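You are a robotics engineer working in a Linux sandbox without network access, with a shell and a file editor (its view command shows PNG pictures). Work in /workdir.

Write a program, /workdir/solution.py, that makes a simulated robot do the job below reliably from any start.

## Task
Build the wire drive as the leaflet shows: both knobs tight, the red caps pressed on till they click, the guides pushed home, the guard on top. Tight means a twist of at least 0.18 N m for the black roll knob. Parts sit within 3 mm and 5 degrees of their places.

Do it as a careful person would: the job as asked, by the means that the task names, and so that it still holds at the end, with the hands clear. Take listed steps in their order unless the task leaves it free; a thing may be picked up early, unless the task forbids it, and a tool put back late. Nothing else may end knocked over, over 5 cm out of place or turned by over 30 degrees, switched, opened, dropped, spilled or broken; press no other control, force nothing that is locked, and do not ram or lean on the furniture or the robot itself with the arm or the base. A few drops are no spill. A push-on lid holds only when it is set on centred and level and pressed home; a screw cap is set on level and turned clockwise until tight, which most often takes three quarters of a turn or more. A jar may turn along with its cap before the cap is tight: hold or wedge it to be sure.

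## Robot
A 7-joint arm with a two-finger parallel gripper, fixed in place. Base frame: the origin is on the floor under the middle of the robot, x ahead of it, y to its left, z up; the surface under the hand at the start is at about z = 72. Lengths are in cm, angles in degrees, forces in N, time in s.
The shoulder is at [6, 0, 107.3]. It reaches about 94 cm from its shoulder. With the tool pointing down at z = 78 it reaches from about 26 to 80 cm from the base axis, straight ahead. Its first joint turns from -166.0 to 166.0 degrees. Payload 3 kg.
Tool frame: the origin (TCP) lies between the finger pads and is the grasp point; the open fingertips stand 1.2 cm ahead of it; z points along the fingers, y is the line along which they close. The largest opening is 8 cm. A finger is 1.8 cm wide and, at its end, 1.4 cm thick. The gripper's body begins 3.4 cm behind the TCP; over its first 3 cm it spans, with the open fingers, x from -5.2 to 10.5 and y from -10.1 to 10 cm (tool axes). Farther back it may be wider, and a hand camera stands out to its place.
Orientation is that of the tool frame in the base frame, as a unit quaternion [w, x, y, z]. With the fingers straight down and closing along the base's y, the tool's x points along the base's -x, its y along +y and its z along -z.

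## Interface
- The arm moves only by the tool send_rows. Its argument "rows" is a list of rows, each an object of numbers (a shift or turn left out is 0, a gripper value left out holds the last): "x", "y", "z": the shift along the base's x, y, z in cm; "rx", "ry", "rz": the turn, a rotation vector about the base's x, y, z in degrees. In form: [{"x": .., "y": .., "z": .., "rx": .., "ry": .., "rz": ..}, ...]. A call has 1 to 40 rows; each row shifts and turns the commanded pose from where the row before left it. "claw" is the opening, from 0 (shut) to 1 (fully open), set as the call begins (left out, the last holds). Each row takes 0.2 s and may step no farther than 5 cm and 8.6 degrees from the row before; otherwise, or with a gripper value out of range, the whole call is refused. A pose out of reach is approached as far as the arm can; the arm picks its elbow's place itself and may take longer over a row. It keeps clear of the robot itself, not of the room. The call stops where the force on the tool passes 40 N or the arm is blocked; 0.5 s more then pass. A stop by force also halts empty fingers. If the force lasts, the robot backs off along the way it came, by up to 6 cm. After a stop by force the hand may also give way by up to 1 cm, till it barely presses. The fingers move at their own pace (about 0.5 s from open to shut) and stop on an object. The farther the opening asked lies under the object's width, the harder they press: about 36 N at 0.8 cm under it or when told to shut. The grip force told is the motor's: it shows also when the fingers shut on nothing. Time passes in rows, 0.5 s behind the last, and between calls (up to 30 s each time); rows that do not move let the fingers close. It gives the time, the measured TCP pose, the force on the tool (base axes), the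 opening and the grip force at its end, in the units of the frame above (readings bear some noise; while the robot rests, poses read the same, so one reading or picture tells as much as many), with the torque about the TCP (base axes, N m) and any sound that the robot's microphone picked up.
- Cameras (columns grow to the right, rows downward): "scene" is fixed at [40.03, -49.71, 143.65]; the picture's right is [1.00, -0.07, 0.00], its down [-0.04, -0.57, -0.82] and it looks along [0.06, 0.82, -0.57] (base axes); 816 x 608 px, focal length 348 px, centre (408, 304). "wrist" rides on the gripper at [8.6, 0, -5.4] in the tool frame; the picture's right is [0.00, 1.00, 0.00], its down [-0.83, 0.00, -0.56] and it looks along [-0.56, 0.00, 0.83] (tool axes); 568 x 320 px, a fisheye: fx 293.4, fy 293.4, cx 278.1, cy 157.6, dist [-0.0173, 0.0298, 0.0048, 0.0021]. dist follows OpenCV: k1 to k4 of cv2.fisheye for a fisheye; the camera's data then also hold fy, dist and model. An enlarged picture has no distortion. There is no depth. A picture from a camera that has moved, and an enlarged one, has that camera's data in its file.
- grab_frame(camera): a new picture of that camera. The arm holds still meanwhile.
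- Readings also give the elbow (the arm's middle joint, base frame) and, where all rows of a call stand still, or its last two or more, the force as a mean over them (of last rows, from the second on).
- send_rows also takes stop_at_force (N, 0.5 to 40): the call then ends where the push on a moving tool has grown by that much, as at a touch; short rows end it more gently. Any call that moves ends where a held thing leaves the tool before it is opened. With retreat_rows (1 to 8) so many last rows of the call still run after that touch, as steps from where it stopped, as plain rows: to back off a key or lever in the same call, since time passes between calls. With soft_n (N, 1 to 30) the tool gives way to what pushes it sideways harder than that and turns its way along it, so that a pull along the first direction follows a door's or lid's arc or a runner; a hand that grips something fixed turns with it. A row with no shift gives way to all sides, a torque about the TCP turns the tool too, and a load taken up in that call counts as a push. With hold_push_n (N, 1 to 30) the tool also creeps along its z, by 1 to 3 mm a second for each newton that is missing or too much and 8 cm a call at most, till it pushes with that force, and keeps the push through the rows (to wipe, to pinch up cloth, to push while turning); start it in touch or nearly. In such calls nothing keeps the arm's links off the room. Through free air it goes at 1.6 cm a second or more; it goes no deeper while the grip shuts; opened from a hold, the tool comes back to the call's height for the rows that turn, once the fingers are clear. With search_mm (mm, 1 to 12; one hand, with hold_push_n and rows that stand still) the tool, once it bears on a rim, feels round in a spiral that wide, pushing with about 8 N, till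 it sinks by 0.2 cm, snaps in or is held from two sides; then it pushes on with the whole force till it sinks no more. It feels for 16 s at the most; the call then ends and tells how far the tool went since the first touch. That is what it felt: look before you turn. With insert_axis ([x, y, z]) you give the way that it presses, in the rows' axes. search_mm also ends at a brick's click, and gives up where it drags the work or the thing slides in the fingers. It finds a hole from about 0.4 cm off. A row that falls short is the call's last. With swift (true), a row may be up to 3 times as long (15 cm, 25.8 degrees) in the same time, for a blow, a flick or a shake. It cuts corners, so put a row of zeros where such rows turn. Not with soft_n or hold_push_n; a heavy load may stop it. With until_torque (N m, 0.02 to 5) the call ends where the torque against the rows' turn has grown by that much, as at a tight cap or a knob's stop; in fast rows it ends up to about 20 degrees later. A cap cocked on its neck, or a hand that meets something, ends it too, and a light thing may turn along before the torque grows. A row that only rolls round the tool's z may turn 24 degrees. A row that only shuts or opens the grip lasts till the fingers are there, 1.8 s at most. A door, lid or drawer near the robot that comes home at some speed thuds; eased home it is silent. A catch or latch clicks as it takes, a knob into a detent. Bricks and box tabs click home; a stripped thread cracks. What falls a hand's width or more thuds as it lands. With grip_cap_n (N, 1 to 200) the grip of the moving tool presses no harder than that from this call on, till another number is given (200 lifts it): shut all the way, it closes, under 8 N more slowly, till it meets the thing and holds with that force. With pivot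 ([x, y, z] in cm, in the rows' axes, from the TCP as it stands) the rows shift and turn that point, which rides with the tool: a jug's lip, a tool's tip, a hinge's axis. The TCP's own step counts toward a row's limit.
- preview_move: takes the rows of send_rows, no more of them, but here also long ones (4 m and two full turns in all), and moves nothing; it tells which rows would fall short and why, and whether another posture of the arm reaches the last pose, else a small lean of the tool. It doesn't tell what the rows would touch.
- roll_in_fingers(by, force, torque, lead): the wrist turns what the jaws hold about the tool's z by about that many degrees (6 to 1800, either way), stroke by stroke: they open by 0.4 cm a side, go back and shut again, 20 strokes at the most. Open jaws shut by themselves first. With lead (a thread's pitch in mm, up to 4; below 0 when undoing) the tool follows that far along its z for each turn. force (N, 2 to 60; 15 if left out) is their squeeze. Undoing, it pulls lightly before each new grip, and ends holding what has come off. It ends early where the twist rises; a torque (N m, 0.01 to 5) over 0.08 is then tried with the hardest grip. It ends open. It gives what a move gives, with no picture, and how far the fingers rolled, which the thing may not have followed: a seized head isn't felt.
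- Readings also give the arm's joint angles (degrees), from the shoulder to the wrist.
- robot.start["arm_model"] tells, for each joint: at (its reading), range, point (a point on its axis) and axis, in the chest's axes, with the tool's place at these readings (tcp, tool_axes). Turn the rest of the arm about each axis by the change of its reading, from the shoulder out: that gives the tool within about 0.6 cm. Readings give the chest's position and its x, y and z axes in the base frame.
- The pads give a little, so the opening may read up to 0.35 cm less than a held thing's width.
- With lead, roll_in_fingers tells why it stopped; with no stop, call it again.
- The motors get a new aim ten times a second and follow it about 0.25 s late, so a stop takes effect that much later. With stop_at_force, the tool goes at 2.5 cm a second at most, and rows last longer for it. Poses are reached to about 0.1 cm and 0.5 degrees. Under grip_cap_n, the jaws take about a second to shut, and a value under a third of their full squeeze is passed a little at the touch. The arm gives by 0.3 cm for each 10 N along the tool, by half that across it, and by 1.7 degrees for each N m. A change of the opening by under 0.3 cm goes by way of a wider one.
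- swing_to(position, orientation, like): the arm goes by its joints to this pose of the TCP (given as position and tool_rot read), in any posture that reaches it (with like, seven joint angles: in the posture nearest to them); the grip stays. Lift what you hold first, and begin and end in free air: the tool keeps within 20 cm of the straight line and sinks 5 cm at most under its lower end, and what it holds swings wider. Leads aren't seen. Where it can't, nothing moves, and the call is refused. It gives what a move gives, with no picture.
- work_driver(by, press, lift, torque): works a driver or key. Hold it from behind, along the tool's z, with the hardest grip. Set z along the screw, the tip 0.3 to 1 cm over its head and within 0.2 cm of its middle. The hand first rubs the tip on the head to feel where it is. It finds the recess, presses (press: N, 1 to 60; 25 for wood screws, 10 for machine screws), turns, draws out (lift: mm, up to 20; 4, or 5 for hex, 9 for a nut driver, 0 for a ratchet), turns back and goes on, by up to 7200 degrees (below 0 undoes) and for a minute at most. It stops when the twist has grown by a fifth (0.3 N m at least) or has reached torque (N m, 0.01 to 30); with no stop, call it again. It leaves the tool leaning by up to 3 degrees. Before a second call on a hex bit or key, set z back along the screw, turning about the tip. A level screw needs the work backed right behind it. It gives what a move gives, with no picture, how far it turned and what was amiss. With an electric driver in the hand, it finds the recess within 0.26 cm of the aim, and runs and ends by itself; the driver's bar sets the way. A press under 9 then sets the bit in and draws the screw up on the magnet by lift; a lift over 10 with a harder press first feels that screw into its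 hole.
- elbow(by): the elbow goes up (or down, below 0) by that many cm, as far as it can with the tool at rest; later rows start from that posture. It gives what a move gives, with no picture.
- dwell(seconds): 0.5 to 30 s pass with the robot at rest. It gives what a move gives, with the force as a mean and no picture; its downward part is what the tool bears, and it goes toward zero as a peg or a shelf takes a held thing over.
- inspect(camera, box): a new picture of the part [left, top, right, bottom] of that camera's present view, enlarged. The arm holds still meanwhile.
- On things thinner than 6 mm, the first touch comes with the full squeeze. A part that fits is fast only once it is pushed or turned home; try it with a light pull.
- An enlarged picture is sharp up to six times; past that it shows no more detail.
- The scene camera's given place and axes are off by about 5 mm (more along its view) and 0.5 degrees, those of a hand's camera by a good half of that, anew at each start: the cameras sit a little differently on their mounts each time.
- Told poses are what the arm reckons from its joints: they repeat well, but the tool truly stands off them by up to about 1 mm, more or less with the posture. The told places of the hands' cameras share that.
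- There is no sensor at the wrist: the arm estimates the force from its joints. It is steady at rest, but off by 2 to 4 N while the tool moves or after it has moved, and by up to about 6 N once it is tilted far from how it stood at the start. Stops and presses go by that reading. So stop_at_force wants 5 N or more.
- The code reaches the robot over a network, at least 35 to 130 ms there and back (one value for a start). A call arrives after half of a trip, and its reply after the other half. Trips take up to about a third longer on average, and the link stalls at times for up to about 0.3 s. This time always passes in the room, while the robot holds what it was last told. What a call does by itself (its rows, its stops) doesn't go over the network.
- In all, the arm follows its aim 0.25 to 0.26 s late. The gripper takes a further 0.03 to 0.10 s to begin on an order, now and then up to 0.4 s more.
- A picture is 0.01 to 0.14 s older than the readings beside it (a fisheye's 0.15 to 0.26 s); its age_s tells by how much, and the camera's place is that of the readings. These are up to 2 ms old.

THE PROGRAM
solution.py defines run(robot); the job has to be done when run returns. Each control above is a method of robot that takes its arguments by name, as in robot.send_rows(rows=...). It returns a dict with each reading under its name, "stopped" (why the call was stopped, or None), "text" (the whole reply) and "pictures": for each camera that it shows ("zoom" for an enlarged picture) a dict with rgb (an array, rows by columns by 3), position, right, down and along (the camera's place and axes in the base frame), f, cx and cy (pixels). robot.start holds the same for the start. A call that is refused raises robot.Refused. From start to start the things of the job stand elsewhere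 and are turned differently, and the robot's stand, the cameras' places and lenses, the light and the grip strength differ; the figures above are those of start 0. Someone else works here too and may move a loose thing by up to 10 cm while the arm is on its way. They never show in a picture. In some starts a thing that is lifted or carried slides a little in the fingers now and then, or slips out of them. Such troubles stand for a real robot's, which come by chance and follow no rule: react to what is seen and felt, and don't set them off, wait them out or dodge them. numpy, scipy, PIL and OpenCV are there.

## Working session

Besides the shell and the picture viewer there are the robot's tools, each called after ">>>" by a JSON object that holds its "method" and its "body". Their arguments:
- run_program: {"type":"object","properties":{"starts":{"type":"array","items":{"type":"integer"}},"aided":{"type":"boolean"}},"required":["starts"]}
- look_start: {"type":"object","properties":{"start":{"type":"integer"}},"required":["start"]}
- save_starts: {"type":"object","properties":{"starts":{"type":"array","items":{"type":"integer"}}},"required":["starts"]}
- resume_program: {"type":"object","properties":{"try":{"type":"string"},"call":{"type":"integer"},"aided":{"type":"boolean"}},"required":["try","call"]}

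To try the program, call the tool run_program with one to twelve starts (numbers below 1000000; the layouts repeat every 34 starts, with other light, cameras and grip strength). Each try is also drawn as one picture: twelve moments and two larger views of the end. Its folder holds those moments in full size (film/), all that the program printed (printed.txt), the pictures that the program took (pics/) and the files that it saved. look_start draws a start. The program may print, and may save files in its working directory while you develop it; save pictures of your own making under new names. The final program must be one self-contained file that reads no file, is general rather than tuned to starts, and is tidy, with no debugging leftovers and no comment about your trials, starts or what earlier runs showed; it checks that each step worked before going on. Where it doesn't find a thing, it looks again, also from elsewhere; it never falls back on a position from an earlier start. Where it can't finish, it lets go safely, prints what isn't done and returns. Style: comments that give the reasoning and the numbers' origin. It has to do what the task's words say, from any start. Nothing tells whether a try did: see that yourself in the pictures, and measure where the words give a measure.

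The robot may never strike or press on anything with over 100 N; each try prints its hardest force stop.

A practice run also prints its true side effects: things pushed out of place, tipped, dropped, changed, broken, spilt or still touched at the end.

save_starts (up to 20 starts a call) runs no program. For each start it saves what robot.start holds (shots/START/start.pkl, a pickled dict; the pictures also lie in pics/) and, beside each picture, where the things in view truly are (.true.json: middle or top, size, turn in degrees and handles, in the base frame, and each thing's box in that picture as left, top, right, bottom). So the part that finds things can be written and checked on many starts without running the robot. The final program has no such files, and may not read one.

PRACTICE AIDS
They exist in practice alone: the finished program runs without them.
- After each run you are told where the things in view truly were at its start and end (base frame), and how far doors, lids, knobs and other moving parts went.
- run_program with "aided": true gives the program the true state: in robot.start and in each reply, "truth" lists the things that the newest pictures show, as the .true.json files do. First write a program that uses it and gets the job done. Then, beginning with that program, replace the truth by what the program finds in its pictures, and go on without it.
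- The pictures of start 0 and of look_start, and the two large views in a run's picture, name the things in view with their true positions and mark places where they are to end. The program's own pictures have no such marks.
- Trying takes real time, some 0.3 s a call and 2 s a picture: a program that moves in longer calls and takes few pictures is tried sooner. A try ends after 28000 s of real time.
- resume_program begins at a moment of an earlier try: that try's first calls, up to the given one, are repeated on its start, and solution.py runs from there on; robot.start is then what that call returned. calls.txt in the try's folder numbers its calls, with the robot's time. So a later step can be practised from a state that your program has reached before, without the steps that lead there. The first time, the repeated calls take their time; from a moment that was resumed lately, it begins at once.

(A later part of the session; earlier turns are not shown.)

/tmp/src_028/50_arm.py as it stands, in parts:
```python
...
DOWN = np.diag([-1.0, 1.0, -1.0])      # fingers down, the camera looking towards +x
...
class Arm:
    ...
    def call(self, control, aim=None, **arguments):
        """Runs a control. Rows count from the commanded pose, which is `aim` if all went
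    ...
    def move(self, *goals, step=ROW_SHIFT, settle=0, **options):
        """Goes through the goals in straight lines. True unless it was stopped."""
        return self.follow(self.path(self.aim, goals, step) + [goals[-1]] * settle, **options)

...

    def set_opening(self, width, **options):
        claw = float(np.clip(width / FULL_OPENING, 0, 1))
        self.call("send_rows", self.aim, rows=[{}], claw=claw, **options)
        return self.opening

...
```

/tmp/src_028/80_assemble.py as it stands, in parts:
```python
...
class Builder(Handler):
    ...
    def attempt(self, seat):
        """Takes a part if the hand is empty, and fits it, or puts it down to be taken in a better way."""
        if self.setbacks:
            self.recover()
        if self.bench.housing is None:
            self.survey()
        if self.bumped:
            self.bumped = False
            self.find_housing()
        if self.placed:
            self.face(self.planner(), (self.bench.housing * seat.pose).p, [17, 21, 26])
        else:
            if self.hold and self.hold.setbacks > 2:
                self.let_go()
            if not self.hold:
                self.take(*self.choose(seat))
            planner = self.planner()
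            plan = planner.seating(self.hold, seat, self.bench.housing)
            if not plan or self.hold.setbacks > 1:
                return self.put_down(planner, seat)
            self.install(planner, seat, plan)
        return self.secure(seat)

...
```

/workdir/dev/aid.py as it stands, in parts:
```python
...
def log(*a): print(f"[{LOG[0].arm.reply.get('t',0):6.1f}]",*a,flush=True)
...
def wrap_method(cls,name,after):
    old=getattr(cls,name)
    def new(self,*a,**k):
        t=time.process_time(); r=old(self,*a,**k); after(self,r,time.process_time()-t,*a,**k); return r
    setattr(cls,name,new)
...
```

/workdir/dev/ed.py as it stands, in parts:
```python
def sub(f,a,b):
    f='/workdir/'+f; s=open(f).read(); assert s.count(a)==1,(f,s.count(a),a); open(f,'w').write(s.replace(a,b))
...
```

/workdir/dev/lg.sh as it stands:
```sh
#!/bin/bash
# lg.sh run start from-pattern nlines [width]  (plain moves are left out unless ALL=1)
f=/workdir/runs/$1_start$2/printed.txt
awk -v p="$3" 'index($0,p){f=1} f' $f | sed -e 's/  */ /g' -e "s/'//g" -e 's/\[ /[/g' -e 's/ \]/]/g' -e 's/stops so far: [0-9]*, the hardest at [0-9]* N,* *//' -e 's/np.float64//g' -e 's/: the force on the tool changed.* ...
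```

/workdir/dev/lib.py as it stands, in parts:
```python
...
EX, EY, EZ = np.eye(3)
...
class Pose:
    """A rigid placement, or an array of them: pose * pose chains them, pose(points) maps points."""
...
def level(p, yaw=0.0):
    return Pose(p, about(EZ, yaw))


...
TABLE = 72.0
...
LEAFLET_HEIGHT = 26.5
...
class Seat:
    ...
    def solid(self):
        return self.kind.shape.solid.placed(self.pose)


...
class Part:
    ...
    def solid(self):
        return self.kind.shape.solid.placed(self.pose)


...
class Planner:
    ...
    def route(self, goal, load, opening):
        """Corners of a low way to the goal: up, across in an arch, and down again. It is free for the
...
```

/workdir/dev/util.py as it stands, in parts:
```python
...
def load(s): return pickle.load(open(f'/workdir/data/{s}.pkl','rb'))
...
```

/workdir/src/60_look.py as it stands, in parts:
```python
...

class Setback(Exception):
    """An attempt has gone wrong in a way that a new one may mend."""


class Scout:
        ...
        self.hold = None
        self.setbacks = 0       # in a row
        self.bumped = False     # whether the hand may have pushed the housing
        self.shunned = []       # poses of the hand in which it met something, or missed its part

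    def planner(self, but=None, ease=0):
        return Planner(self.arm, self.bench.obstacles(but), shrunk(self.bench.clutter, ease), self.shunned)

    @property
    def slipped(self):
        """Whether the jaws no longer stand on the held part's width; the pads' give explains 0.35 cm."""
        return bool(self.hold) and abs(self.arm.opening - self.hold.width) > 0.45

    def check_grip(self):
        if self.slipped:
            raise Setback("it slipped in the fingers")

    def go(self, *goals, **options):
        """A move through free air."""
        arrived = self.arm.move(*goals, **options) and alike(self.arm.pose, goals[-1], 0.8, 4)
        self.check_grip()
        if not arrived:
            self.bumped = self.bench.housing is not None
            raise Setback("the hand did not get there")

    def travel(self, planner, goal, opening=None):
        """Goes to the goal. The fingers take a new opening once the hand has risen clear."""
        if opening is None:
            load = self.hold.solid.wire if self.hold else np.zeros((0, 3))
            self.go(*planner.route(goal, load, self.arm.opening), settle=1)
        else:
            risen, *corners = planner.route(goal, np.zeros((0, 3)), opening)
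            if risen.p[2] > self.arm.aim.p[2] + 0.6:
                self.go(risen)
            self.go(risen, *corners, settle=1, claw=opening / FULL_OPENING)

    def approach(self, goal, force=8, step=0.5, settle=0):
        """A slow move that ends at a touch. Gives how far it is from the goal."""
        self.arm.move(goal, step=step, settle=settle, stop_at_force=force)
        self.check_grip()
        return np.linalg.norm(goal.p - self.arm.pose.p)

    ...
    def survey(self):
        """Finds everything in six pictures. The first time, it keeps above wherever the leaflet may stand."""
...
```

>>> {"method": "run_program", "body": {"starts": [252,240,259,205,241,201], "aided": true}}

```text
start 252: the program ran to its end; ended at 688 s after 548 calls; force stops 0; side effects: none; picture: runs/030_start252/film.png
truly, at the start (base frame, cm): wire drive housing middle [30.7, 59.1, 78.1], turned 2.0 degrees; brass thrust washer middle [3.8, 43.5, 74.2], turned 1.0 degrees; blue drive roll middle [-1.7, 53.0, 73.4], turned -119.0 degrees; black pressure roll middle [37.2, 40.5, 72.6], turned -60.0 degrees; brass thrust washer middle [12.2, 43.7, 74.2], turned 1.0 degrees; blue drive roll middle [16.8, 69.2, 72.6], turned -122.0 degrees; black pressure roll middle [52.6, 43.7, 73.8], turned 129.0 degrees; white inlet guide middle [3.7, 63.6, 73.9], turned 91.0 degrees; brass outlet guide middle [52.3, 51.4, 73.9], turned -90.0 degrees; brass guide block middle [15.8, 58.3, 75.1], turned -79.0 degrees; amber guard middle [52.4, 62.3, 75.2], turned 0.0 degrees; black roll knob middle [28.5, 45.6, 73.4], turned -63.0 degrees; red axle cap middle [48.9, 70.9, 72.7], turned 143.0 degrees; black roll knob middle [4.9, 71.3, 73.3], turned -2.0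 degrees; red axle cap middle [47.2, 38.4, 72.7], turned 4.0 degrees
truly, at the end (base frame, cm): wire drive housing middle [30.6, 59.0, 78.1], turned 1.0 degrees; blue drive roll middle [34.1, 54.1, 79.2], turned -59.0 degrees; black pressure roll middle [37.2, 40.5, 72.6], turned -60.0 degrees; blue drive roll middle [27.3, 54.0, 79.2], turned -59.0 degrees; black pressure roll middle [52.6, 43.7, 73.8], turned 129.0 degrees; white inlet guide middle [3.7, 63.6, 73.9], turned 91.0 degrees; brass outlet guide middle [52.3, 51.4, 73.9], turned -90.0 degrees; brass guide block middle [30.7, 56.1, 79.1], turned 1.0 degrees; amber guard middle [52.4, 62.3, 75.2], turned 0.0 degrees; black roll knob middle [34.1, 54.1, 81.2], turned -19.0 degrees; red axle cap middle [48.9, 70.9, 72.7], turned 143.0 degrees; black roll knob middle [27.3, 54.0, 81.2], turned -144.0 degrees; red axle cap middle [47.2, 38.4, 72.7], turned 4.0 degrees; guard board middle [52.4, 55.3, 73.1], turned 0.0 degrees; roll board middle [7.8, 53.6, 73.3], turned 1.0 degrees; wire drive leaflet middle [23.8, 85.7, 85.3], turned 0.0 degrees
                                                                                                                                                                                                                                                                                                                                                                                                                                                                                                                                                                                                                                                                                                                                                                                                                                                                                                                                                                                                                                                                                                                                                                                                                                                                                                                      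                                                                                                                                                                                                                                                                                                                                                                                                                                                                                                                                                                                                                                                                                                                                                                                                                                                                                                                                                                                                                                                                                                                                                                                                                              
END 7 done; [(1, 'it slipped in the fingers')]

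start 240: the program ran to its end; ended at 734 s after 536 calls; force stops 0; side effects: none; picture: runs/030_start240/film.png
truly, at the start (base frame, cm): wire drive housing middle [53.6, 22.1, 78.1], turned -46.0 degrees; brass thrust washer middle [21.4, 34.3, 74.2], turned -48.0 degrees; blue drive roll middle [39.3, 17.1, 72.6], turned 117.0 degrees; black pressure roll middle [43.8, 5.6, 72.6], turned 100.0 degrees; brass thrust washer middle [27.1, 28.1, 74.2], turned -48.0 degrees; blue drive roll middle [60.3, 35.0, 72.6], turned -47.0 degrees; black pressure roll middle [54.2, -5.9, 72.6], turned -80.0 degrees; white inlet guide middle [36.5, 47.5, 73.9], turned 42.0 degrees; brass outlet guide middle [62.2, 3.7, 73.9], turned -135.0 degrees; brass guide block middle [42.8, 56.6, 73.9], turned 59.0 degrees; amber guard middle [70.0, 11.3, 75.2], turned -45.0 degrees; black roll knob middle [42.7, 37.2, 74.6], turned -19.0 degrees; red axle cap middle [58.1, -11.6, 72.7], turned -140.0 degrees; black roll knob middle [31.9, 21.4, 73.3], turned -139.0 degrees; red axle cap middle [48.6, 7.6, 72.7], turned 37.0 degrees; guard board middle [65.1, 6.4, 73.1], turned -45.0 degrees
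truly, at the end (base frame, cm): wire drive housing middle [53.4, 21.9, 78.1], turned -48.0 degrees; blue drive roll middle [47.5, 21.1, 79.2], turned -108.0 degrees; black pressure roll middle [43.8, 5.6, 72.6], turned 100.0 degrees; blue drive roll middle [52.1, 16.1, 79.2], turned 71.0 degrees; black pressure roll middle [54.2, -5.9, 72.6], turned -80.0 degrees; white inlet guide middle [35.6, 48.5, 73.9], turned -147.0 degrees; brass outlet guide middle [62.2, 3.7, 73.9], turned -135.0 degrees; brass guide block middle [51.3, 20.0, 79.1], turned 133.0 degrees; amber guard middle [70.0, 11.3, 75.2], turned -45.0 degrees; black roll knob middle [52.1, 16.1, 81.2], turned -10.0 degrees; red axle cap middle [58.1, -11.6, 72.7], turned -140.0 degrees; black roll knob middle [47.5, 21.1, 81.2], turned 137.0 degrees; red axle cap middle [48.6, 7.6, 72.7], turned 37.0 degrees; guard board middle [65.1, 6.4, 73.1], turned -45.0 degrees; roll board middle [31.8, 38.0, 73.3], turned -48.0 degrees; wire drive leaflet middle [70.8, 49.7, 85.3], turned -44.0 degrees
                                                                                                                                                                                                                                                                                                                                                                                                                                                                                                                                                                                                                                                                                                                                                                                                                                                                                                                                                                                                                                                                                                                                                                                                                                                                                                                                                                            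                                                                                                                                                                                                                                                                                                                                                                                                                                                                                                                                                                                                                                                                                                                                                                                                                                                                                                                                                                                                                                                                      
END 7 done; [(2, 'it slipped in the fingers'), (3, 'it is no longer there'), (4, 'it slipped in the fingers'), (5, 'it slipped in the fingers')]

start 259: the program ran to its end; ended at 624 s after 521 calls; force stops 0; side effects: none; picture: runs/030_start259/film.png
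truly, at the start (base frame, cm): wire drive housing middle [54.8, 20.9, 78.1], turned -45.0 degrees; brass thrust washer middle [26.7, 30.5, 74.2], turned -45.0 degrees; blue drive roll middle [49.6, 45.5, 72.6], turned -28.0 degrees; black pressure roll middle [42.6, 8.9, 72.6], turned 40.0 degrees; brass thrust washer middle [32.7, 24.6, 74.2], turned -45.0 degrees; blue drive roll middle [54.2, 39.6, 72.6], turned 123.0 degrees; black pressure roll middle [62.7, -9.2, 73.5], turned 167.0 degrees; white inlet guide middle [41.2, 44.5, 73.9], turned 45.0 degrees; brass outlet guide middle [67.2, 1.2, 73.9], turned -138.0 degrees; brass guide block middle [32.4, 41.3, 75.1], turned 151.0 degrees; amber guard middle [75.5, 8.3, 75.2], turned -48.0 degrees; black roll knob middle [24.8, 22.6, 73.4], turned 13.0 degrees; red axle cap middle [61.7, 12.2, 72.7], turned 172.0 degrees; black roll knob middle [46.0, 32.4, 74.6], turned 109.0 degrees; red axle cap middle [52.3, -2.4, 72.7], turned 123.0 degrees
truly, at the end (base frame, cm): wire drive housing middle [54.6, 20.7, 78.1], turned -46.0 degrees; blue drive roll middle [48.7, 19.7, 79.2], turned -106.0 degrees; black pressure roll middle [42.6, 8.9, 72.6], turned 40.0 degrees; blue drive roll middle [53.4, 14.9, 79.2], turned -106.0 degrees; black pressure roll middle [62.7, -9.2, 73.5], turned 167.0 degrees; white inlet guide middle [41.2, 44.5, 73.9], turned 45.0 degrees; brass outlet guide middle [67.2, 1.2, 73.9], turned -138.0 degrees; brass guide block middle [52.5, 18.7, 79.1], turned 134.0 degrees; amber guard middle [75.5, 8.3, 75.2], turned -48.0 degrees; black roll knob middle [48.7, 19.8, 81.2], turned 38.0 degrees; red axle cap middle [61.7, 12.2, 72.7], turned 172.0 degrees; black roll knob middle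 [53.4, 14.9, 81.2], turned -122.0 degrees; red axle cap middle [52.3, -2.4, 72.7], turned 123.0 degrees; guard board middle [70.3, 3.7, 73.1], turned -48.0 degrees; roll board middle [36.8, 34.6, 73.3], turned -45.0 degrees; wire drive leaflet middle [76.2, 42.4, 85.3], turned -54.0 degrees
                                                                                                                                                                                                                                                                                                                                                                                                                                                                                                                                                                                                                                                                                                                                                                                                                                                                                                                                                                                                                                                                                                                                                                                                                                                                                                                                                                                                                                                                                                                                                                                                                                                                                                                                                                                                                                                                                                                                                                                                                                                                                                                                                                                           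                                                                                                                                                                                                                                                                                                                                                      
END 7 done; [(2, 'it has tipped in the fingers')]

start 205: the program ran to its end; ended at 621 s after 487 calls; force stops 0; side effects: none; picture: runs/030_start205/film.png
truly, at the start (base frame, cm): wire drive housing middle [46.2, 48.5, 78.1], turned 41.0 degrees; brass thrust washer middle [20.6, 57.0, 74.2], turned -42.0 degrees; blue drive roll middle [14.0, 55.2, 72.6], turned -35.0 degrees; black pressure roll middle [60.3, 19.3, 73.9], turned 39.0 degrees; brass thrust washer middle [26.8, 51.4, 74.2], turned -42.0 degrees; blue drive roll middle [36.3, 34.2, 72.6], turned -134.0 degrees; black pressure roll middle [44.9, 30.5, 72.6], turned -165.0 degrees; white inlet guide middle [34.4, 71.6, 73.9], turned 47.0 degrees; brass outlet guide middle [58.6, 28.4, 73.9], turned -135.0 degrees; brass guide block middle [52.8, 63.6, 73.9], turned 48.0 degrees; amber guard middle [66.5, 36.1, 75.2], turned -45.0 degrees; black roll knob middle [42.4, 75.4, 73.4], turned -134.0 degrees; red axle cap middle [24.0, 44.4, 72.7], turned 21.0 degrees; black roll knob middle [60.0, 55.1, 73.4], turned -94.0 degrees; red axle cap middle [57.6, 42.8, 72.7], turned 57.0 degrees; roll board middle [30.5, 61.6, 73.3], turned -42.0 degrees
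truly, at the end (base frame, cm): wire drive housing middle [46.2, 48.3, 78.1], turned 39.0 degrees; blue drive roll middle [52.0, 46.7, 79.2], turned 159.0 degrees; black pressure roll middle [60.3, 19.3, 73.9], turned 39.0 degrees; blue drive roll middle [46.7, 42.4, 79.2], turned 159.0 degrees; black pressure roll middle [44.9, 30.5, 72.6], turned -165.0 degrees; white inlet guide middle [34.4, 71.6, 73.9], turned 47.0 degrees; brass outlet guide middle [58.7, 28.4, 73.9], turned -136.0 degrees; brass guide block middle [48.0, 46.1, 79.1], turned 39.0 degrees; amber guard middle [66.5, 36.1, 75.2], turned -45.0 degrees; black roll knob middle [46.7, 42.4, 81.2], turned -91.0 degrees; red axle cap middle [24.0, 44.4, 72.7], turned 21.0 degrees; black roll knob middle [52.0, 46.7, 81.2], turned -166.0 degrees; red axle cap middle [57.6, 42.8, 72.7], turned 57.0 degrees; guard board middle [61.5, 31.1, 73.1], turned -45.0 degrees; wire drive leaflet middle [76.0, 63.9, 85.3], turned -50.0 degrees; roll board middle [30.5, 61.6, 73.3], turned -42.0 degrees
                                                                                                                                                                                                                                                                                                                                                                                                                                                                                                                                                                                                                                                                                                                                                                                                                                                                                                                                                                                                                                                                                                                                                                                                                                                                                                                                                                              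                                                                                                                                                                                                                                                                                                                                                                                                                                                                                                                                                                                                                                                                                                                                                                                                                                                                                                                                                                                                                                                                                                                              
END 7 done; [(2, 'it has tipped in the fingers'), (4, 'it has tipped in the fingers')]

start 241: the program ran to its end; ended at 648 s after 518 calls; force stops 0; side effects: none; picture: runs/030_start241/film.png
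truly, at the start (base frame, cm): wire drive housing middle [19.6, 57.2, 78.1], turned -24.0 degrees; brass thrust washer middle [-11.9, 40.6, 74.2], turned 1.0 degrees; blue drive roll middle [-17.4, 42.4, 73.3], turned -26.0 degrees; black pressure roll middle [33.7, 37.2, 73.8], turned 167.0 degrees; brass thrust washer middle [-3.5, 40.7, 74.2], turned 1.0 degrees; blue drive roll middle [-0.9, 55.7, 73.8], turned 91.0 degrees; black pressure roll middle [34.7, 66.8, 72.6], turned -95.0 degrees; white inlet guide middle [-11.7, 60.7, 73.9], turned 90.0 degrees; brass outlet guide middle [41.4, 46.6, 73.9], turned -90.0 degrees; brass guide block middle [15.5, 38.2, 73.9], turned 69.0 degrees; amber guard middle [41.5, 57.5, 75.2], turned 0.0 degrees; black roll knob middle [-5.3, 49.5, 74.6], turned -168.0 degrees; red axle cap middle [19.6, 41.2, 72.7], turned -126.0 degrees; black roll knob middle [-1.2, 33.4, 73.2], turned -180.0 degrees; red axle cap middle [42.0, 37.7, 73.9], turned 149.0 degrees; guard board middle [41.5, 50.5, 73.1], turned 0.0 degrees
truly, at the end (base frame, cm): wire drive housing middle [19.6, 57.0, 78.1], turned -26.0 degrees; blue drive roll middle [20.5, 51.1, 79.2], turned -26.0 degrees; black pressure roll middle [33.8, 37.3, 73.8], turned 167.0 degrees; blue drive roll middle [14.3, 54.0, 79.2], turned -146.0 degrees; black pressure roll middle [34.7, 66.8, 72.6], turned -95.0 degrees; white inlet guide middle [-11.7, 60.7, 73.9], turned 90.0 degrees; brass outlet guide middle [41.5, 46.6, 73.9], turned -90.0 degrees; brass guide block middle [18.3, 54.4, 79.1], turned 154.0 degrees; amber guard middle [41.7, 57.5, 75.2], turned 0.0 degrees; black roll knob middle [14.3, 54.0, 81.2], turned -163.0 degrees; red axle cap middle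 [19.6, 41.2, 72.7], turned -126.0 degrees; black roll knob middle [20.5, 51.1, 81.2], turned -118.0 degrees; red axle cap middle [42.1, 37.7, 73.9], turned 149.0 degrees; guard board middle [41.7, 50.6, 73.1], turned 0.0 degrees; wire drive leaflet middle [22.3, 84.4, 85.3], turned 9.0 degrees; roll board middle [-7.8, 50.7, 73.3], turned 1.0 degrees
                                                                                                                                                                                                                                                                                                                                                                                                                                                                                                                                                                                                                                                                                                                                                                                                                                                                                                                                                                                                                                                                                                                                                                                                                                                                                                                                                                                                                                                                                                                                                                                                                                                                                                                                                                                                                                                                                                                                                                                                                                                                                                                              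                                                                                                                                                                                                                                                                                                                                                                              
END 7 done; [(1, 'it has tipped in the fingers'), (1, 'it has tipped in the fingers')]

start 201: the program ran to its end; ended at 655 s after 523 calls; force stops 0; side effects: none; picture: runs/030_start201/film.png
truly, at the start (base frame, cm): wire drive housing middle [40.7, 56.2, 78.1], turned -45.0 degrees; brass thrust washer middle [12.6, 65.9, 74.2], turned -45.0 degrees; blue drive roll middle [33.4, 66.2, 73.2], turned 137.0 degrees; black pressure roll middle [29.6, 47.4, 72.6], turned -134.0 degrees; brass thrust washer middle [18.5, 60.0, 74.2], turned -45.0 degrees; blue drive roll middle [26.1, 70.6, 73.8], turned -15.0 degrees; black pressure roll middle [39.0, 31.3, 72.6], turned -135.0 degrees; white inlet guide middle [27.0, 79.8, 73.9], turned 45.0 degrees; brass outlet guide middle [51.6, 35.5, 73.9], turned -135.0 degrees; brass guide block middle [10.2, 61.0, 73.9], turned 136.0 degrees; amber guard middle [59.4, 43.1, 75.2], turned -45.0 degrees; black roll knob middle [14.7, 54.4, 73.4], turned 17.0 degrees; red axle cap middle [52.7, 52.4, 72.7], turned 61.0 degrees; black roll knob middle [25.5, 51.9, 73.4], turned 1.0 degrees; red axle cap middle [53.2, 28.2, 73.9], turned 0.0 degrees
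truly, at the end (base frame, cm): wire drive housing middle [40.5, 56.1, 78.1], turned -46.0 degrees; blue drive roll middle [39.3, 50.2, 79.2], turned 74.0 degrees; black pressure roll middle [29.6, 47.4, 72.6], turned -134.0 degrees; blue drive roll middle [34.6, 55.1, 79.2], turned 13.0 degrees; black pressure roll middle [39.0, 31.3, 72.6], turned -135.0 degrees; white inlet guide middle [27.0, 79.8, 73.9], turned 45.0 degrees; brass outlet guide middle [51.7, 35.2, 74.0], turned -132.0 degrees; brass guide block middle [38.4, 54.1, 79.1], turned 134.0 degrees; amber guard middle [59.4, 43.1, 75.2], turned -45.0 degrees; black roll knob middle [39.3, 50.2, 81.2], turned 23.0 degrees; red axle cap middle [52.7, 52.4, 72.7], turned 61.0 degrees; black roll knob middle [34.6, 55.1, 81.2], turned 77.0 degrees; red axle cap middle [53.2, 28.2, 73.9], turned 0.0 degrees; guard board middle [54.4, 38.2, 73.1], turned -45.0 degrees; roll board middle [22.6, 70.0, 73.3], turned -45.0 degrees; wire drive leaflet middle [65.6, 71.6, 85.3], turned -46.0 degrees
                                                                                                                                                                                                                                                                                                                                                                                                                                                                                                                                                                                                                                                                                                                                                                                                                                                                                                                                                                                                                                                                                                                                                                                                                                                                                                                                                                                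                                                                                                                                                                                                                                                                                                                                                                                                                                                                                                                                                                                                                                                                                                                                                                                                                                                                                                                                                                                                                                                                                                                                                                        
END 7 done; [(2, 'the fingers missed it')]
```

```bash
cd /workdir; for s in 252 240 259 205 241 201; do echo "== $s"; grep " K \|tightened" runs/030_start$s/printed.txt | sed -e 's/^\[ *[0-9.]*\] K //' -e 's/ j \[.*//' -e 's/black roll knob: tightened to about/=>/' | tr '\n' ';'; echo; done; ls runs | tail -3
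```

```text
== 252
begin -107.0 2.0;past 120 M -0.04 g 25.1;past 33 M 0.14 g 25.0;past 34 M 0.2 g 24.3;past 36 M 0.08 g 25.5;past 37 M 0.14 g 25.1;=> 0.17 N m;begin 16.0 1.0;past 116 M -0.08 g 25.0;past 31 M 0.13 g 25.0;past 32 M 0.12 g 24.8;past 34 M 0.17 g 24.3;past 35 M 0.17 g 24.9;=> 0.22 N m;
== 240
begin 176.0 -46.0;past 120 M -0.09 g 21.4;past 35 M 0.13 g 21.1;past 36 M 0.13 g 20.7;past 37 M 0.14 g 21.1;=> 0.23 N m;begin 29.0 -47.0;past 120 M -0.1 g 20.9;past 35 M 0.06 g 21.7;past 35 M 0.09 g 20.9;past 37 M 0.17 g 21.5;past 38 M 0.08 g 20.6;=> 0.20 N m;
== 259
begin 75.0 -45.0;past 124 M 0.12 g 23.4;past 33 M 0.29 g 24.2;past 34 M 0.31 g 24.7;past 35 M 0.35 g 24.3;past 36 M 0.28 g 23.9;=> 0.18 N m;begin -86.0 -46.0;past 120 M 0.12 g 23.9;past 32 M 0.31 g 23.8;past 34 M 0.33 g 23.9;past 35 M 0.33 g 23.9;past 36 M 0.33 g 23.8;=> 0.20 N m;
== 205
begin -51.0 41.0;past 161 M -0.0 g 20.5;past 36 M 0.21 g 20.8;past 37 M 0.23 g 21.0;past 38 M 0.24 g 20.9;=> 0.23 N m;begin -126.0 40.0;past 119 M 0.02 g 21.4;past 38 M 0.25 g 21.2;past 39 M 0.25 g 21.2;=> 0.23 N m;
== 241
begin -124.0 -24.0;past 126 M 0.02 g 22.4;past 36 M 0.3 g 23.2;past 37 M 0.29 g 22.9;=> 0.28 N m;begin -77.0 -25.0;past 179 M -0.03 g 23.4;past 39 M 0.33 g 23.1;past 40 M 0.3 g 23.2;=> 0.34 N m;
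== 201
begin 116.0 -45.0;past 119 M 0.13 g 25.3;past 35 M 0.36 g 25.9;past 36 M 0.32 g 24.7;past 37 M 0.31 g 25.1;past 38 M 0.34 g 25.0;=> 0.21 N m;begin 60.0 -45.0;past 116 M 0.13 g 24.9;past 32 M 0.32 g 24.8;past 33 M 0.33 g 25.0;past 34 M 0.36 g 25.1;past 36 M 0.38 g 25.1;=> 0.22 N m;
030_start241
030_start252
030_start259
```

```bash
cd /workdir
grep -c "at its end\|out of reach" runs/02[5-9]_*/printed.txt runs/030_*/printed.txt | grep -v ":0"; grep -h -o "out of reach[^']*" runs/02[5-9]_*/printed.txt runs/030_*/printed.txt | cut -c48-120 | sed 's/row [0-9]*//g' | sort | uniq -c; dev/lg.sh 029 305 "DISLODGE" 70 210 | grep -v "found #\|hold #"
```

```text
runs/026_start174/printed.txt:3
runs/026_start201/printed.txt:1
runs/029_start305/printed.txt:2
      2   (: joint 1 at its end (1 is at the shoulder); sho
      1   (: the arm is stretched; short by 0.4 cm and 7.0 de
      3   (: the arm would meet the robot
[707.5] DISLODGE 7.69 [-5.353 5.945 0.] [75.489 14.917 73.535] [69.5 156. -6.1] 9.4s
[730.1] dislodged True [68.009 21.995 72.731]
[732.2] plan 0.98 [68.088 21.987 73.315] yaw 50 lean 0 [-0. 0. 0.68] askew 0 13.9s
[745.6] grip 44.2
[745.6] seating 0.56 yaw -140 drop 0.0
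[750.1] housing #84 True a=0.74 [43.688 22.164 78.169] [-0. 0.1 -41.1]
[752.5] housing #85 True a=0.68 [43.668 22.139 78.169] [-0. 0.1 -41.]
[756.8] proud 1.04 F [-1.5 -0.3 0.8]
[758.2] proud 0.42 F [-0.5 -0.8 1.2]
[758.2] entered red axle cap | -0.043 0.014
[761.5] housing #86 True a=0.69 [43.7 22.149 78.169] [-0. 0.1 -41.1]
[761.5] seated #86 a=0.75 [-0.009 0.017 0.166] [0.6 -0.6 -0.]
[768.5] n=16 {stop_at_force: 13} -> [47.55 21.48 82.44] err [-0.049 0.034 0.865] F [-2.2 -0.3 1.3] op 0.0 | [heard: snap, stopped in row 12
[771.6] pressed True snap
[771.6] housing #87 True a=0.65 [43.676 22.147 78.169] [-0. 0.1 -40.9]
[771.6] seated #87 a=0.81 [-0.001 0.011 0.018] [0.6 -0.5 -0.]
[771.6] === 11 white inlet guide 
[775.5] n=16 {claw: 1.0} -> [35.35 46.76 85.36] err [1.725 -3.624 0.554] F [-0.9 -0.7 1.4] op 8.0 | [out of reach, approached as far as the arm can: row 14 (row 14: joint 1 at its end (1 is at the shoulder); sh
[775.5] SETBACK the hand did not get there
[775.5] === 11 white inlet guide 
[780.1] shape DRIVE a=0.78 [43.699 22.215 78.196] [-0.1 0. -41.2] 3.5 s
[837.9] shape ROLL_BOARD a=0.81 [29.791 42.408 73.194] [-0. -0. -46.6] 0.3 s
[837.9] shape GUARD_BOARD a=0.69 [59.977 8.843 73.198] [0. 0. -43.2] 0.3 s
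[837.9] shape GUARD a=0.80 [64.89 13.792 75.192] [1.5 -0.5 -44.] 3.2 s
[837.9] survey 39 s white [167. 152. 144.] [(whiguide, 0.83, [34.5, 52.0, 73.9]), (whiguide, 0.51, [66.3, 6.3, 73.9]), (braguide, 0.72, [57.4, 6.5, 73.9]), (braguide, 0.42, [38.7, 65.4, 72.7]), (ambguard, 0.8, 
[837.9] SETBACK it was not found
[837.9] === 11 white inlet guide 
[872.3] n=14 {claw: 1.0} -> [36.85 46.58 86.77] err [4.246 -4.602 1.965] F [0.1 0.5 1.1] op 8.0 | [out of reach, approached as far as the arm can: row 12 (row 12: joint 1 at its end (1 is at the shoulder); sho]
[872.3] SETBACK the hand did not get there
[872.3] === 11 white inlet guide 
[876.6] shape DRIVE a=0.79 [43.737 22.193 78.042] [0. 0.5 -41.] 3.4 s
[924.5] plan 2.18 [32.766 53.825 74.772] yaw -227 lean 7 [2.271 0. 1.133] askew 83 22.4s
[938.7] grip 43.9
[938.7] seating 0.53 yaw -180 drop 0.0
[941.0] housing #121 True a=0.75 [43.751 22.202 78.113] [-0.1 0.4 -41.]
```

```bash
cd /workdir && python3 -c "
import pickle,numpy as np
np.set_printoptions(suppress=True,precision=2,linewidth=160)
s=pickle.load(open('shots/33/start.pkl','rb')); print([k for k in s]); m=s['arm_model']
for k in m: print(k,np.array(m[k]))
print(s['joint angles'],s['elbow'],s['position'])
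"; cat runs/029_start305/pics/090_*.json | head -c 900; ls runs/029_start305/pics | wc -l
```

```text
['stopped', 'text', 't', 'position', 'tool_rot', 'wrist_force', 'moment', 'opening', 'finger_force', 'joint angles', 'elbow', 'chest position', 'chest axes', 'pictures', 'arm_model']
at [ 42.24 -22.     0.72 142.55   0.3   59.41  42.46]
range [[-164.  164.]
 [ -99.   99.]
 [-164.  164.]
 [   6.  174.]
 [-164.  164.]
 [ -33.  179.]
 [-209.  119.]]
point [[ 6.    0.    0.  ]
 [ 6.    0.    0.  ]
 [-2.76 -7.96 29.3 ]
 [ 2.83 -2.74 32.39]
 [30.16 22.59 19.97]
 [30.16 22.59 19.97]
 [36.63 28.56  9.28]]
axis [[ 0.    0.    1.  ]
 [-0.67  0.74  0.  ]
 [-0.28 -0.25  0.93]
 [-0.68  0.73 -0.  ]
 [ 0.63  0.58 -0.51]
 [-0.68  0.73 -0.  ]
 [ 0.    0.   -1.  ]]
slides [False False False False False False False]
tcp [36.63 28.57 -0.72]
tool_axes [[-1.   -0.01 -0.  ]
 [-0.01  1.    0.  ]
 [ 0.    0.   -1.  ]]
[42.2, -22.0, 0.7, 142.6, 0.3, 59.4, 42.5] [2.8, -2.7, 139.71] [36.63, 28.58, 106.58]
280cat: 'runs/029_start305/pics/090_*.json': No such file or directory
```

```bash
cd /workdir && grep -h "out of reach" -B2 -A2 runs/026_start174/printed.txt runs/026_start201/printed.txt | sed -e 's/  */ /g' | cut -c1-250; grep -n "LEAFLET_HEIGHT =" src/*.py; python3 -c "
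import pickle,numpy as np
P=np.array([pickle.load(open(f'shots/{i}/start.pkl','rb'))['position'] for i in range(34)]); print(P.min(0),P.max(0)); print(np.sort(np.hypot(P[:,0]-6,P[:,1])).round())"; cat src/00_head.py
```

```text
[ 919.2] found #105 0.5s []
[ 921.4] found #106 3.8s [('redcap', 0.78, [44.2, 43.08, 73.84], 0), ('braguide', 0.68, [44.69, 47.5, 73.95], 90), ('whiguide', 0.39, [30.37, 46.88, 78.95], 90)]
[ 929.5] send_rows n=16 {'claw': 1.0} -> [-8.52 35.64 86. ] err [7.718 7.538 2.191] F [ 1. 2.4 -0.4] M [-0.43, 0.31, 0.04] op 7.97 | ["out of reach, approached as far as the arm can: row 13 (row 13: the arm would meet the robot's body; short by "]
[ 929.5] SETBACK the hand did not get there
black pressure roll: the hand did not get there; trying again
[ 929.5] === 8 black pressure roll 
[ 935.3] shape DRIVE a=0.77 [22.273 51.54 78.158] [ 0.1 0.1 -2.8] 3.8 s
[ 945.1] send_rows n=14 {'claw': 1.0} -> [-12. 31.55 85.09] err [3.473 2.001 1.281] F [ 0. 2.8 -0.9] M [-0.34, 0.05, -0.03] op 7.97 | ["out of reach, approached as far as the arm can: row 13 (row 13: the arm would meet the robot's body; short by "]
[ 945.1] SETBACK the hand did not get there
black pressure roll: the hand did not get there; trying again
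[ 945.1] === 8 black pressure roll 
[ 952.5] shape DRIVE a=0.77 [22.4 51.587 78.189] [-0.1 -0.1 -2.7] 4.0 s
[ 960.2] send_rows n=12 {'claw': 1.0} -> [-13.36 30.43 86.11] err [4.394 2.944 2.301] F [-0.6 2.9 -0.6] M [-0.42, 0.12, -0.03] op 7.97 | ["out of reach, approached as far as the arm can: row 10 (row 10: the arm would meet the robot's body; short by "
[ 960.2] SETBACK the hand did not get there
black pressure roll: the hand did not get there; trying again
--
[ 173.4] found #31 1.1s [('bluroll', 0.79, [33.32, 66.13, 73.15], 19)]
[ 173.4] plan 35.8 [33.174 66.304 74.059] yaw -228 lean 36 [-0.354 -0.011 0.864] askew 55 1.6s
[ 184.7] send_rows n=4 {'stop_at_force': 8} -> [33.09 66.16 78.74] err [-0.304 -0.418 1.034] F [ 1.7 0.1 -1. ] M [0.18, 0.13, 0.01] op 4.89 | ['out of reach, approached as far as the arm can: row 2 (row 2: the arm is stretched; short by 0.4 cm and 7.
[ 184.7] SETBACK the fingers met something
blue drive roll: the fingers met something; trying again
src/30_models.py:81:LEAFLET_HEIGHT = 26.5
[-14.73 -40.32  98.65] [ 47.65  53.96 109.18]
[32. 35. 37. 37. 40. 40. 40. 41. 41. 42. 42. 42. 42. 43. 44. 44. 44. 44.
 44. 45. 46. 46. 46. 48. 48. 49. 50. 52. 52. 52. 52. 53. 54. 54.]
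"""Builds the wire drive in the leaflet's order."""

from copy import copy
from dataclasses import dataclass
from functools import cached_property
from itertools import compress

import cv2
import numpy as np
from scipy.spatial import ConvexHull, cKDTree
from scipy.spatial.transform import Rotation
```

```bash
cd /workdir && tail -1 runs/026_start174/printed.txt | cut -c1-600; dev/lg.sh 026 174 "=== 7 black" 90 170 | grep -v "hold #\|housing #\|proud\|entered" | cut -c1-170 | head -60
```

```text
END 8 done; [(8, 'the fingers missed it'), (8, 'it was not found'), (8, 'the hand did not get there'), (8, 'the hand did not get there'), (8, 'the hand did not get there')]
[578.4] === 7 black pressure roll 
[581.6] found #55 0.7s [(blaroll, 0.84, [28.87, 38.86, 72.56], 0)]
[581.6] plan 4.54 [28.871 38.864 73.39] yaw -259 lean 0 [-0. -0. 0.83] askew 0 1.3s
[595.1] grip 24.9
[605.8] put down [1.5 57. 73.746]
[605.8] === 7 black pressure roll 
[607.1] found #58 0.1s [(blaroll, 0.8, [1.47, 57.05, 73.75], 0), (whiguide, 0.71, [-2.81, 61.48, 73.94], 90)]
[607.1] plan 4.61 [1.466 57.05 74.579] yaw -255 lean 0 [-0.001 -0. 0.83] askew 0 0.8s
[619.2] grip 24.6
[627.3] put down [1.5 57. 73.746]
[627.3] === 7 black pressure roll 
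[628.6] found #61 0.1s [(blaroll, 0.83, [1.49, 57.04, 73.77], 0), (whiguide, 0.76, [-2.85, 61.59, 73.94], 90)]
[628.6] plan 4.61 [1.489 57.038 74.596] yaw -255 lean 0 [-0. -0. 0.83] askew 0 0.8s
[641.1] grip 24.9
[649.1] put down [1.5 57. 73.746]
[649.1] === 7 black pressure roll 
[650.4] found #64 0.1s [(blaroll, 0.83, [1.5, 57.0, 73.76], 0), (whiguide, 0.75, [-2.79, 61.56, 73.94], 90)]
[650.4] plan 4.61 [1.499 57.005 74.587] yaw -255 lean 0 [-0.001 -0. 0.83] askew 0 0.7s
[662.6] grip 25.5
[670.7] put down [1.5 57. 73.746]
[670.7] === 7 black pressure roll 
[672.0] found #67 0.1s [(blaroll, 0.81, [1.54, 57.01, 73.76], 0), (whiguide, 0.74, [-2.82, 61.52, 73.94], 90)]
[672.0] plan 4.61 [1.54 57.008 74.586] yaw -255 lean 0 [-0.001 -0. 0.83] askew 0 0.7s
[683.9] grip 24.9
[692.0] put down [1.5 57. 73.746]
[692.0] === 7 black pressure roll 
[693.3] found #70 0.1s [(blaroll, 0.84, [1.49, 57.02, 73.76], 0), (whiguide, 0.79, [-2.83, 61.59, 73.94], 90)]
[693.3] plan 4.61 [1.491 57.018 74.589] yaw -255 lean 0 [-0. -0. 0.83] askew 0 0.7s
[705.2] grip 24.5
[713.3] put down [1.5 57. 73.746]
[713.3] === 7 black pressure roll 
[714.6] found #73 0.2s [(blaroll, 0.83, [1.5, 57.0, 73.75], 0), (whiguide, 0.52, [-2.79, 61.51, 73.94], 90)]
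[714.6] plan 4.61 [1.498 56.999 74.582] yaw -255 lean 0 [-0.001 -0. 0.83] askew 0 0.9s
[726.8] grip 25.3
[734.5] put down [1.5 57. 73.746]
[734.5] === 7 black pressure roll 
[735.9] found #76 0.2s [(blaroll, 0.82, [1.53, 57.01, 73.76], 0), (whiguide, 0.77, [-2.78, 61.59, 73.94], 90)]
[735.9] plan 4.61 [1.527 57.008 74.592] yaw -255 lean 0 [-0. -0. 0.83] askew 0 0.8s
[747.6] grip 24.7
[747.6] seating 5.54 yaw 85 drop 0.9
[759.3] seated #81 a=0.84 [0.005 0.045 -0.059] [0.1 -0.2 0.]
[759.3] === 8 black pressure roll 
[762.4] found #82 1.8s [(redcap, 0.82, [47.77, 35.79, 72.63], 0), (blaroll, 0.68, [53.6, 36.43, 73.5], 30)]
[762.4] plan 8.85 [53.595 36.212 74.708] yaw 65 lean 35 [0.453 -0.24 1.12] askew 5 2.7s
[776.1] SETBACK the fingers missed it
[776.1] === 8 black pressure roll 
[783.1] found #84 2.0s [(redcap, 0.67, [47.75, 35.79, 72.64], 0)]
[786.9] found #85 3.9s [(redcap, 0.75, [44.2, 43.09, 73.84], 0), (redcap, 0.69, [47.74, 35.81, 72.64], 0), (braguide, 0.68, [44.81, 47.51, 73.95], 90), (blaroll, 0.41, [5
[792.7] found #86 1.9s [(redcap, 0.65, [47.76, 35.81, 72.63], 0)]
[796.4] found #87 4.1s [(redcap, 0.73, [47.78, 35.82, 72.64], 0), (redcap, 0.72, [44.26, 43.08, 73.84], 0), (braguide, 0.68, [44.92, 47.53, 73.95], 90), (blaroll, 0.41, [
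[802.2] found #88 1.6s [(redcap, 0.68, [47.76, 35.8, 72.63], 0)]
[805.5] found #89 3.8s [(braguide, 0.72, [44.92, 47.51, 73.95], 90), (redcap, 0.7, [44.25, 43.05, 73.84], 0), (redcap, 0.68, [47.81, 35.79, 72.64], 0), (blaroll, 0.39, [5
[811.0] found #90 1.8s [(redcap, 0.7, [47.78, 35.82, 72.63], 0)]
[815.7] found #91 2.5s [(redcap, 0.38, [67.42, 72.65, 72.98], 82)]
[821.1] found #92 3.0s []
[838.5] shape GUARD a=0.84 [45.531 58.649 75.051] [0.2 -0.8 176.9] 3.0 s
[838.5] found #93 8.8s [(whiguide, 0.82, [-2.83, 61.65, 73.95], 90), (whiguide, 0.59, [23.52, 46.04, 78.95], 90), (braguide, 0.55, [-8.85, 73.81, 72.75], 90), (whiguide, 
[838.5] found #94 10.2s [(whiguide, 0.81, [-2.83, 61.59, 73.95], 90), (whiguide, 0.58, [13.99, 49.12, 78.95], 90), (whiguide, 0.57, [14.26, 53.46, 78.95], 90), (whiguide,
[838.5] found #95 13.2s [(whiguide, 0.56, [23.74, 59.28, 78.95], 90), (whiguide, 0.49, [29.94, 74.18, 72.75], 90), (whiguide, 0.47, [18.59, 56.68, 78.95], 90), (braguide,
[838.5] found #96 7.6s [(redcap, 0.79, [47.64, 35.79, 72.64], 0), (redcap, 0.76, [44.09, 43.05, 73.84], 0), (braguide, 0.71, [44.59, 47.48, 73.95], 90), (whiguide, 0.56, 
```

```bash
cd /workdir && cat > /tmp/e.py <<'E'
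from ed import *
sub('src/00_head.py','from copy import copy\n','from contextlib import suppress\nfrom copy import copy\n')
sub('src/50_arm.py','''    def set_opening(self, width, **options):''','''    def swing(self, pose, like):
        x, y, z, w = Rotation.from_matrix(pose.R).as_quat()
        with suppress(self.robot.Refused):      # nothing has moved then
            self.call("swing_to", position=pose.p.tolist(), orientation=[w, x, y, z], like=like)

    def set_opening(self, width, **options):''')
sub('src/60_look.py','''    def approach(self, goal, force=8''','''    def unwind(self):
        """While the upper arm is upright, the first and third joints can creep against each other till one is at its
        end. The swing that undoes this may stray by 20 cm and sink by 5, so it is made well above the leaflet."""
        arm = self.arm
        if abs(arm.reply["joint angles"][2]) > MOST_CREEP:
            bearing = float(arm.joints.bearing(arm.pose.p))
            high = level([*arm.joints.shoulder[:2], TABLE + LEAFLET_HEIGHT + 12], bearing) * Pose(EX * 50, DOWN)
            arm.move(*self.planner().route(high, self.load, arm.opening), settle=1)
            if arm.pose.p[2] > high.p[2] - 2:
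                arm.swing(high, like=[bearing, 0, 0, 120, 0, 60, 0])

    def approach(self, goal, force=8''')
sub('src/60_look.py','''            load = self.hold.solid.wire if self.hold else np.zeros((0, 3))
            self.go(*planner.route(goal, load, self.arm.opening), settle=1)''','''            self.go(*planner.route(goal, self.load, self.arm.opening), settle=1)''')
sub('src/60_look.py','''planner.route(goal, np.zeros((0, 3)), opening)''','''planner.route(goal, self.load, opening)''')
sub('src/60_look.py','''    @property
    def slipped(self):''','''    @property
    def load(self):
        return self.hold.solid.wire if self.hold else np.zeros((0, 3))

    @property
    def slipped(self):''')
sub('src/60_look.py','''class Setback(Exception):''','''MOST_CREEP = 60         # of the third joint, which stands at 0 when the elbow is right above the arm


class Setback(Exception):''')
sub('src/80_assemble.py','''            self.survey()
        if self.bumped:''','''            self.survey()
        self.unwind()
        if self.bumped:''')
E
PYTHONPATH=$PYTHONPATH:/workdir/dev python3 /tmp/e.py; grep -n "self.travel(" src/*.py
cat >> dev/aid.py <<'E'
JOINTS=[]
wrap_method(Arm,'read',lambda a,r,dt,reply:JOINTS.append((reply.get('t',0),*reply['joint angles'],*reply['position'],*reply['elbow'])))
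wrap_method(Arm,'swing',lambda a,r,dt,*k,**kk:log('  SWING',JOINTS[-2][1:8],'->',JOINTS[-1][1:8],a.pose.p,a.reply['stopped'],a.reply['text'][-200:].replace('\n',' ')))
_dp=dump_pics
def dump_pics(): _dp(); np.save('joints.npy',np.array(JOINTS))
E
echo "MOST_CREEP=30" > /tmp/x.py; dev/build.sh dev/aid.py /tmp/x.py; awk 'length>120' src/*.py
```

```text
src/60_look.py:83:        self.travel(planner, place.tool, None if self.hold else FULL_OPENING)
src/70_build.py:68:            self.travel(self.planner(), push.tool.shifted(EZ * LOOK_HEIGHT), 0.0)
src/70_build.py:79:        self.travel(planner, above, hold.width + PICK_PLAY)
src/70_build.py:112:            self.travel(planner, tool.shifted(EZ * LOOK_HEIGHT))
src/70_build.py:132:        self.travel(planner, above)
src/80_assemble.py:127:        self.travel(planner, plan.tool.shifted(out + EZ * LOOK_HEIGHT))
src/80_assemble.py:180:        self.travel(self.planner(), tool.shifted(EZ * 3), KNOB.width + PICK_PLAY)
src/80_assemble.py:197:        self.travel(self.planner(), clear.shifted(EZ * LOOK_HEIGHT), opening)
```

>>> {"method": "run_program", "body": {"starts": [339,276,278,281,294,295,304,303,284,290]}}

```text
start 339: the program ran to its end; ended at 924 s after 646 calls; force stops 0; side effects: none; picture: runs/031_start339/film.png
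truly, at the start (base frame, cm): wire drive housing middle [45.8, 24.5, 78.1], turned -40.0 degrees; brass thrust washer middle [19.6, 38.5, 74.2], turned -47.0 degrees; blue drive roll middle [33.0, 35.2, 73.8], turned -61.0 degrees; black pressure roll middle [43.2, 3.2, 72.6], turned 149.0 degrees; brass thrust washer middle [25.4, 32.4, 74.2], turned -47.0 degrees; blue drive roll middle [42.1, 51.5, 73.2], turned -14.0 degrees; black pressure roll middle [40.6, 10.6, 72.6], turned -49.0 degrees; white inlet guide middle [34.5, 52.1, 73.9], turned 43.0 degrees; brass outlet guide middle [57.2, 6.0, 73.9], turned -134.0 degrees; brass guide block middle [13.9, 36.4, 73.9], turned 158.0 degrees; amber guard middle [64.9, 13.8, 75.2], turned -44.0 degrees; black roll knob middle [25.6, 21.1, 73.4], turned -159.0 degrees; red axle cap middle [73.3, 16.1, 72.7], turned 57.0 degrees; black roll knob middle [27.9, 44.0, 74.6], turned 2.0 degrees; red axle cap middle [52.2, 0.4, 73.9], turned 75.0 degrees; roll board middle [29.8, 42.3, 73.3], turned -47.0 degrees
truly, at the end (base frame, cm): wire drive housing middle [45.5, 24.2, 78.1], turned -43.0 degrees; blue drive roll middle [39.7, 22.9, 79.2], turned -43.0 degrees; black pressure roll middle [47.5, 21.3, 79.2], turned 155.0 degrees; blue drive roll middle [44.7, 18.3, 79.2], turned -43.0 degrees; black pressure roll middle [42.4, 25.9, 79.2], turned -92.0 degrees; white inlet guide middle [38.2, 27.0, 79.2], turned 102.0 degrees; brass outlet guide middle [49.0, 17.2, 79.2], turned 126.0 degrees; brass guide block middle [43.5, 22.1, 79.1], turned 137.0 degrees; amber guard middle [43.5, 22.1, 84.4], turned -42.0 degrees; black roll knob middle [39.7, 22.9, 81.2], turned -88.0 degrees; red axle cap middle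 [47.4, 21.3, 80.5], turned -172.0 degrees; black roll knob middle [44.7, 18.3, 81.2], turned 25.0 degrees; red axle cap middle [42.4, 25.9, 80.5], turned 75.0 degrees; guard board middle [60.0, 8.8, 73.1], turned -44.0 degrees; roll board middle [29.8, 42.4, 73.3], turned -47.0 degrees; wire drive leaflet middle [70.0, 48.8, 85.3], turned -42.0 degrees
                                                                                                                                                                                                                                                                                                                                                                                                                                                                                                                                                                                                                                                                                                                                                                                                                                                                                                                                                                                                                                                                                                                                                                                                                                                                                                                                                                                                                                                                                                                                                                                                                                                                                                                                                                                                                                                                                                                                                                                                                                                                                                                            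                                                                                                                                                                                                                                                                                                                                                   
END 14 done; [(4, 'it slipped in the fingers'), (7, 'it slipped in the fingers'), (8, 'it slipped in the fingers')]

start 276: the program ran to its end; ended at 777 s after 611 calls; force stops 0; side effects: none; picture: runs/031_start276/film.png
truly, at the start (base frame, cm): wire drive housing middle [22.6, 54.6, 78.1], turned -2.0 degrees; brass thrust washer middle [-4.2, 41.5, 74.2], turned -3.0 degrees; blue drive roll middle [8.4, 65.9, 73.3], turned -85.0 degrees; black pressure roll middle [28.9, 38.8, 72.6], turned 16.0 degrees; brass thrust washer middle [4.2, 41.1, 74.2], turned -3.0 degrees; blue drive roll middle [13.2, 38.3, 72.6], turned 113.0 degrees; black pressure roll middle [53.6, 36.3, 73.5], turned -131.0 degrees; white inlet guide middle [-2.8, 61.6, 73.9], turned 87.0 degrees; brass outlet guide middle [46.3, 46.6, 73.9], turned -90.0 degrees; brass guide block middle [35.0, 58.7, 73.9], turned 44.0 degrees; amber guard middle [46.5, 57.5, 75.2], turned 0.0 degrees; black roll knob middle [0.5, 55.9, 74.6], turned 53.0 degrees; red axle cap middle [45.9, 41.9, 73.9], turned -158.0 degrees; black roll knob middle [8.5, 59.8, 74.6], turned -17.0 degrees; red axle cap middle [47.8, 35.7, 72.7], turned -128.0 degrees; guard board middle [46.5, 50.5, 73.1], turned 0.0 degrees
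truly, at the end (base frame, cm): wire drive housing middle [22.5, 54.4, 78.1], turned -3.0 degrees; blue drive roll middle [25.6, 49.3, 79.2], turned 56.0 degrees; black pressure roll middle [19.1, 53.8, 79.2], turned -3.0 degrees; blue drive roll middle [18.8, 49.7, 79.2], turned 176.0 degrees; black pressure roll middle [25.8, 53.4, 79.2], turned -107.0 degrees; white inlet guide middle [15.0, 51.9, 79.2], turned 102.0 degrees; brass outlet guide middle [29.6, 51.1, 79.2], turned -111.0 degrees; brass guide block middle [22.3, 51.5, 79.1], turned -3.0 degrees; amber guard middle [22.3, 51.6, 84.4], turned -3.0 degrees; black roll knob middle [18.8, 49.7, 81.2], turned 62.0 degrees; red axle cap middle [19.1, 53.8, 80.5], turned -154.0 degrees; black roll knob middle [25.6, 49.3, 81.2], turned 5.0 degrees; red axle cap middle [25.8, 53.4, 80.5], turned -119.0 degrees; roll board middle [0.6, 51.3, 73.3], turned -3.0 degrees; guard board middle [46.5, 50.5, 73.1], turned 0.0 degrees; wire drive leaflet middle [19.9, 83.4, 85.3], turned -1.0 degrees
                                                                                                                                                                                                                                                                                                                                                                                                                                                                                                                                                                                                                                                                                                                                                                                                                                                                                                                                                                                                                                                                                                                                                                                                                                                                                                                                                                                    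                                                                                                                                                                                                                                                                                                                                                                                                                                                                                                                                                                                                                                                                                                                                                                                                                                                                                                                                                                                                                                                                                                                                                                                               
END 14 done; []

start 278: the program ran to its end; ended at 824 s after 621 calls; force stops 0; side effects: none; picture: runs/031_start278/film.png
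truly, at the start (base frame, cm): wire drive housing middle [22.9, 59.7, 78.1], turned 179.0 degrees; brass thrust washer middle [-3.9, 48.2, 74.2], turned -3.0 degrees; blue drive roll middle [28.4, 44.0, 72.6], turned 89.0 degrees; black pressure roll middle [45.7, 50.5, 73.8], turned -104.0 degrees; brass thrust washer middle [4.4, 47.8, 74.2], turned -3.0 degrees; blue drive roll middle [9.0, 41.8, 72.6], turned -67.0 degrees; black pressure roll middle [36.3, 43.6, 72.6], turned 150.0 degrees; white inlet guide middle [-2.5, 68.2, 73.9], turned 87.0 degrees; brass outlet guide middle [47.1, 58.0, 73.9], turned -91.0 degrees; brass guide block middle [26.0, 77.5, 73.9], turned -168.0 degrees; amber guard middle [47.4, 69.0, 75.2], turned -1.0 degrees; black roll knob middle [17.0, 45.8, 73.4], turned 101.0 degrees; red axle cap middle [35.8, 55.4, 72.7], turned -74.0 degrees; black roll knob middle [-5.9, 62.6, 74.6], turned -38.0 degrees; red axle cap middle [36.3, 59.8, 72.7], turned 132.0 degrees; roll board middle [0.8, 58.0, 73.3], turned -3.0 degrees
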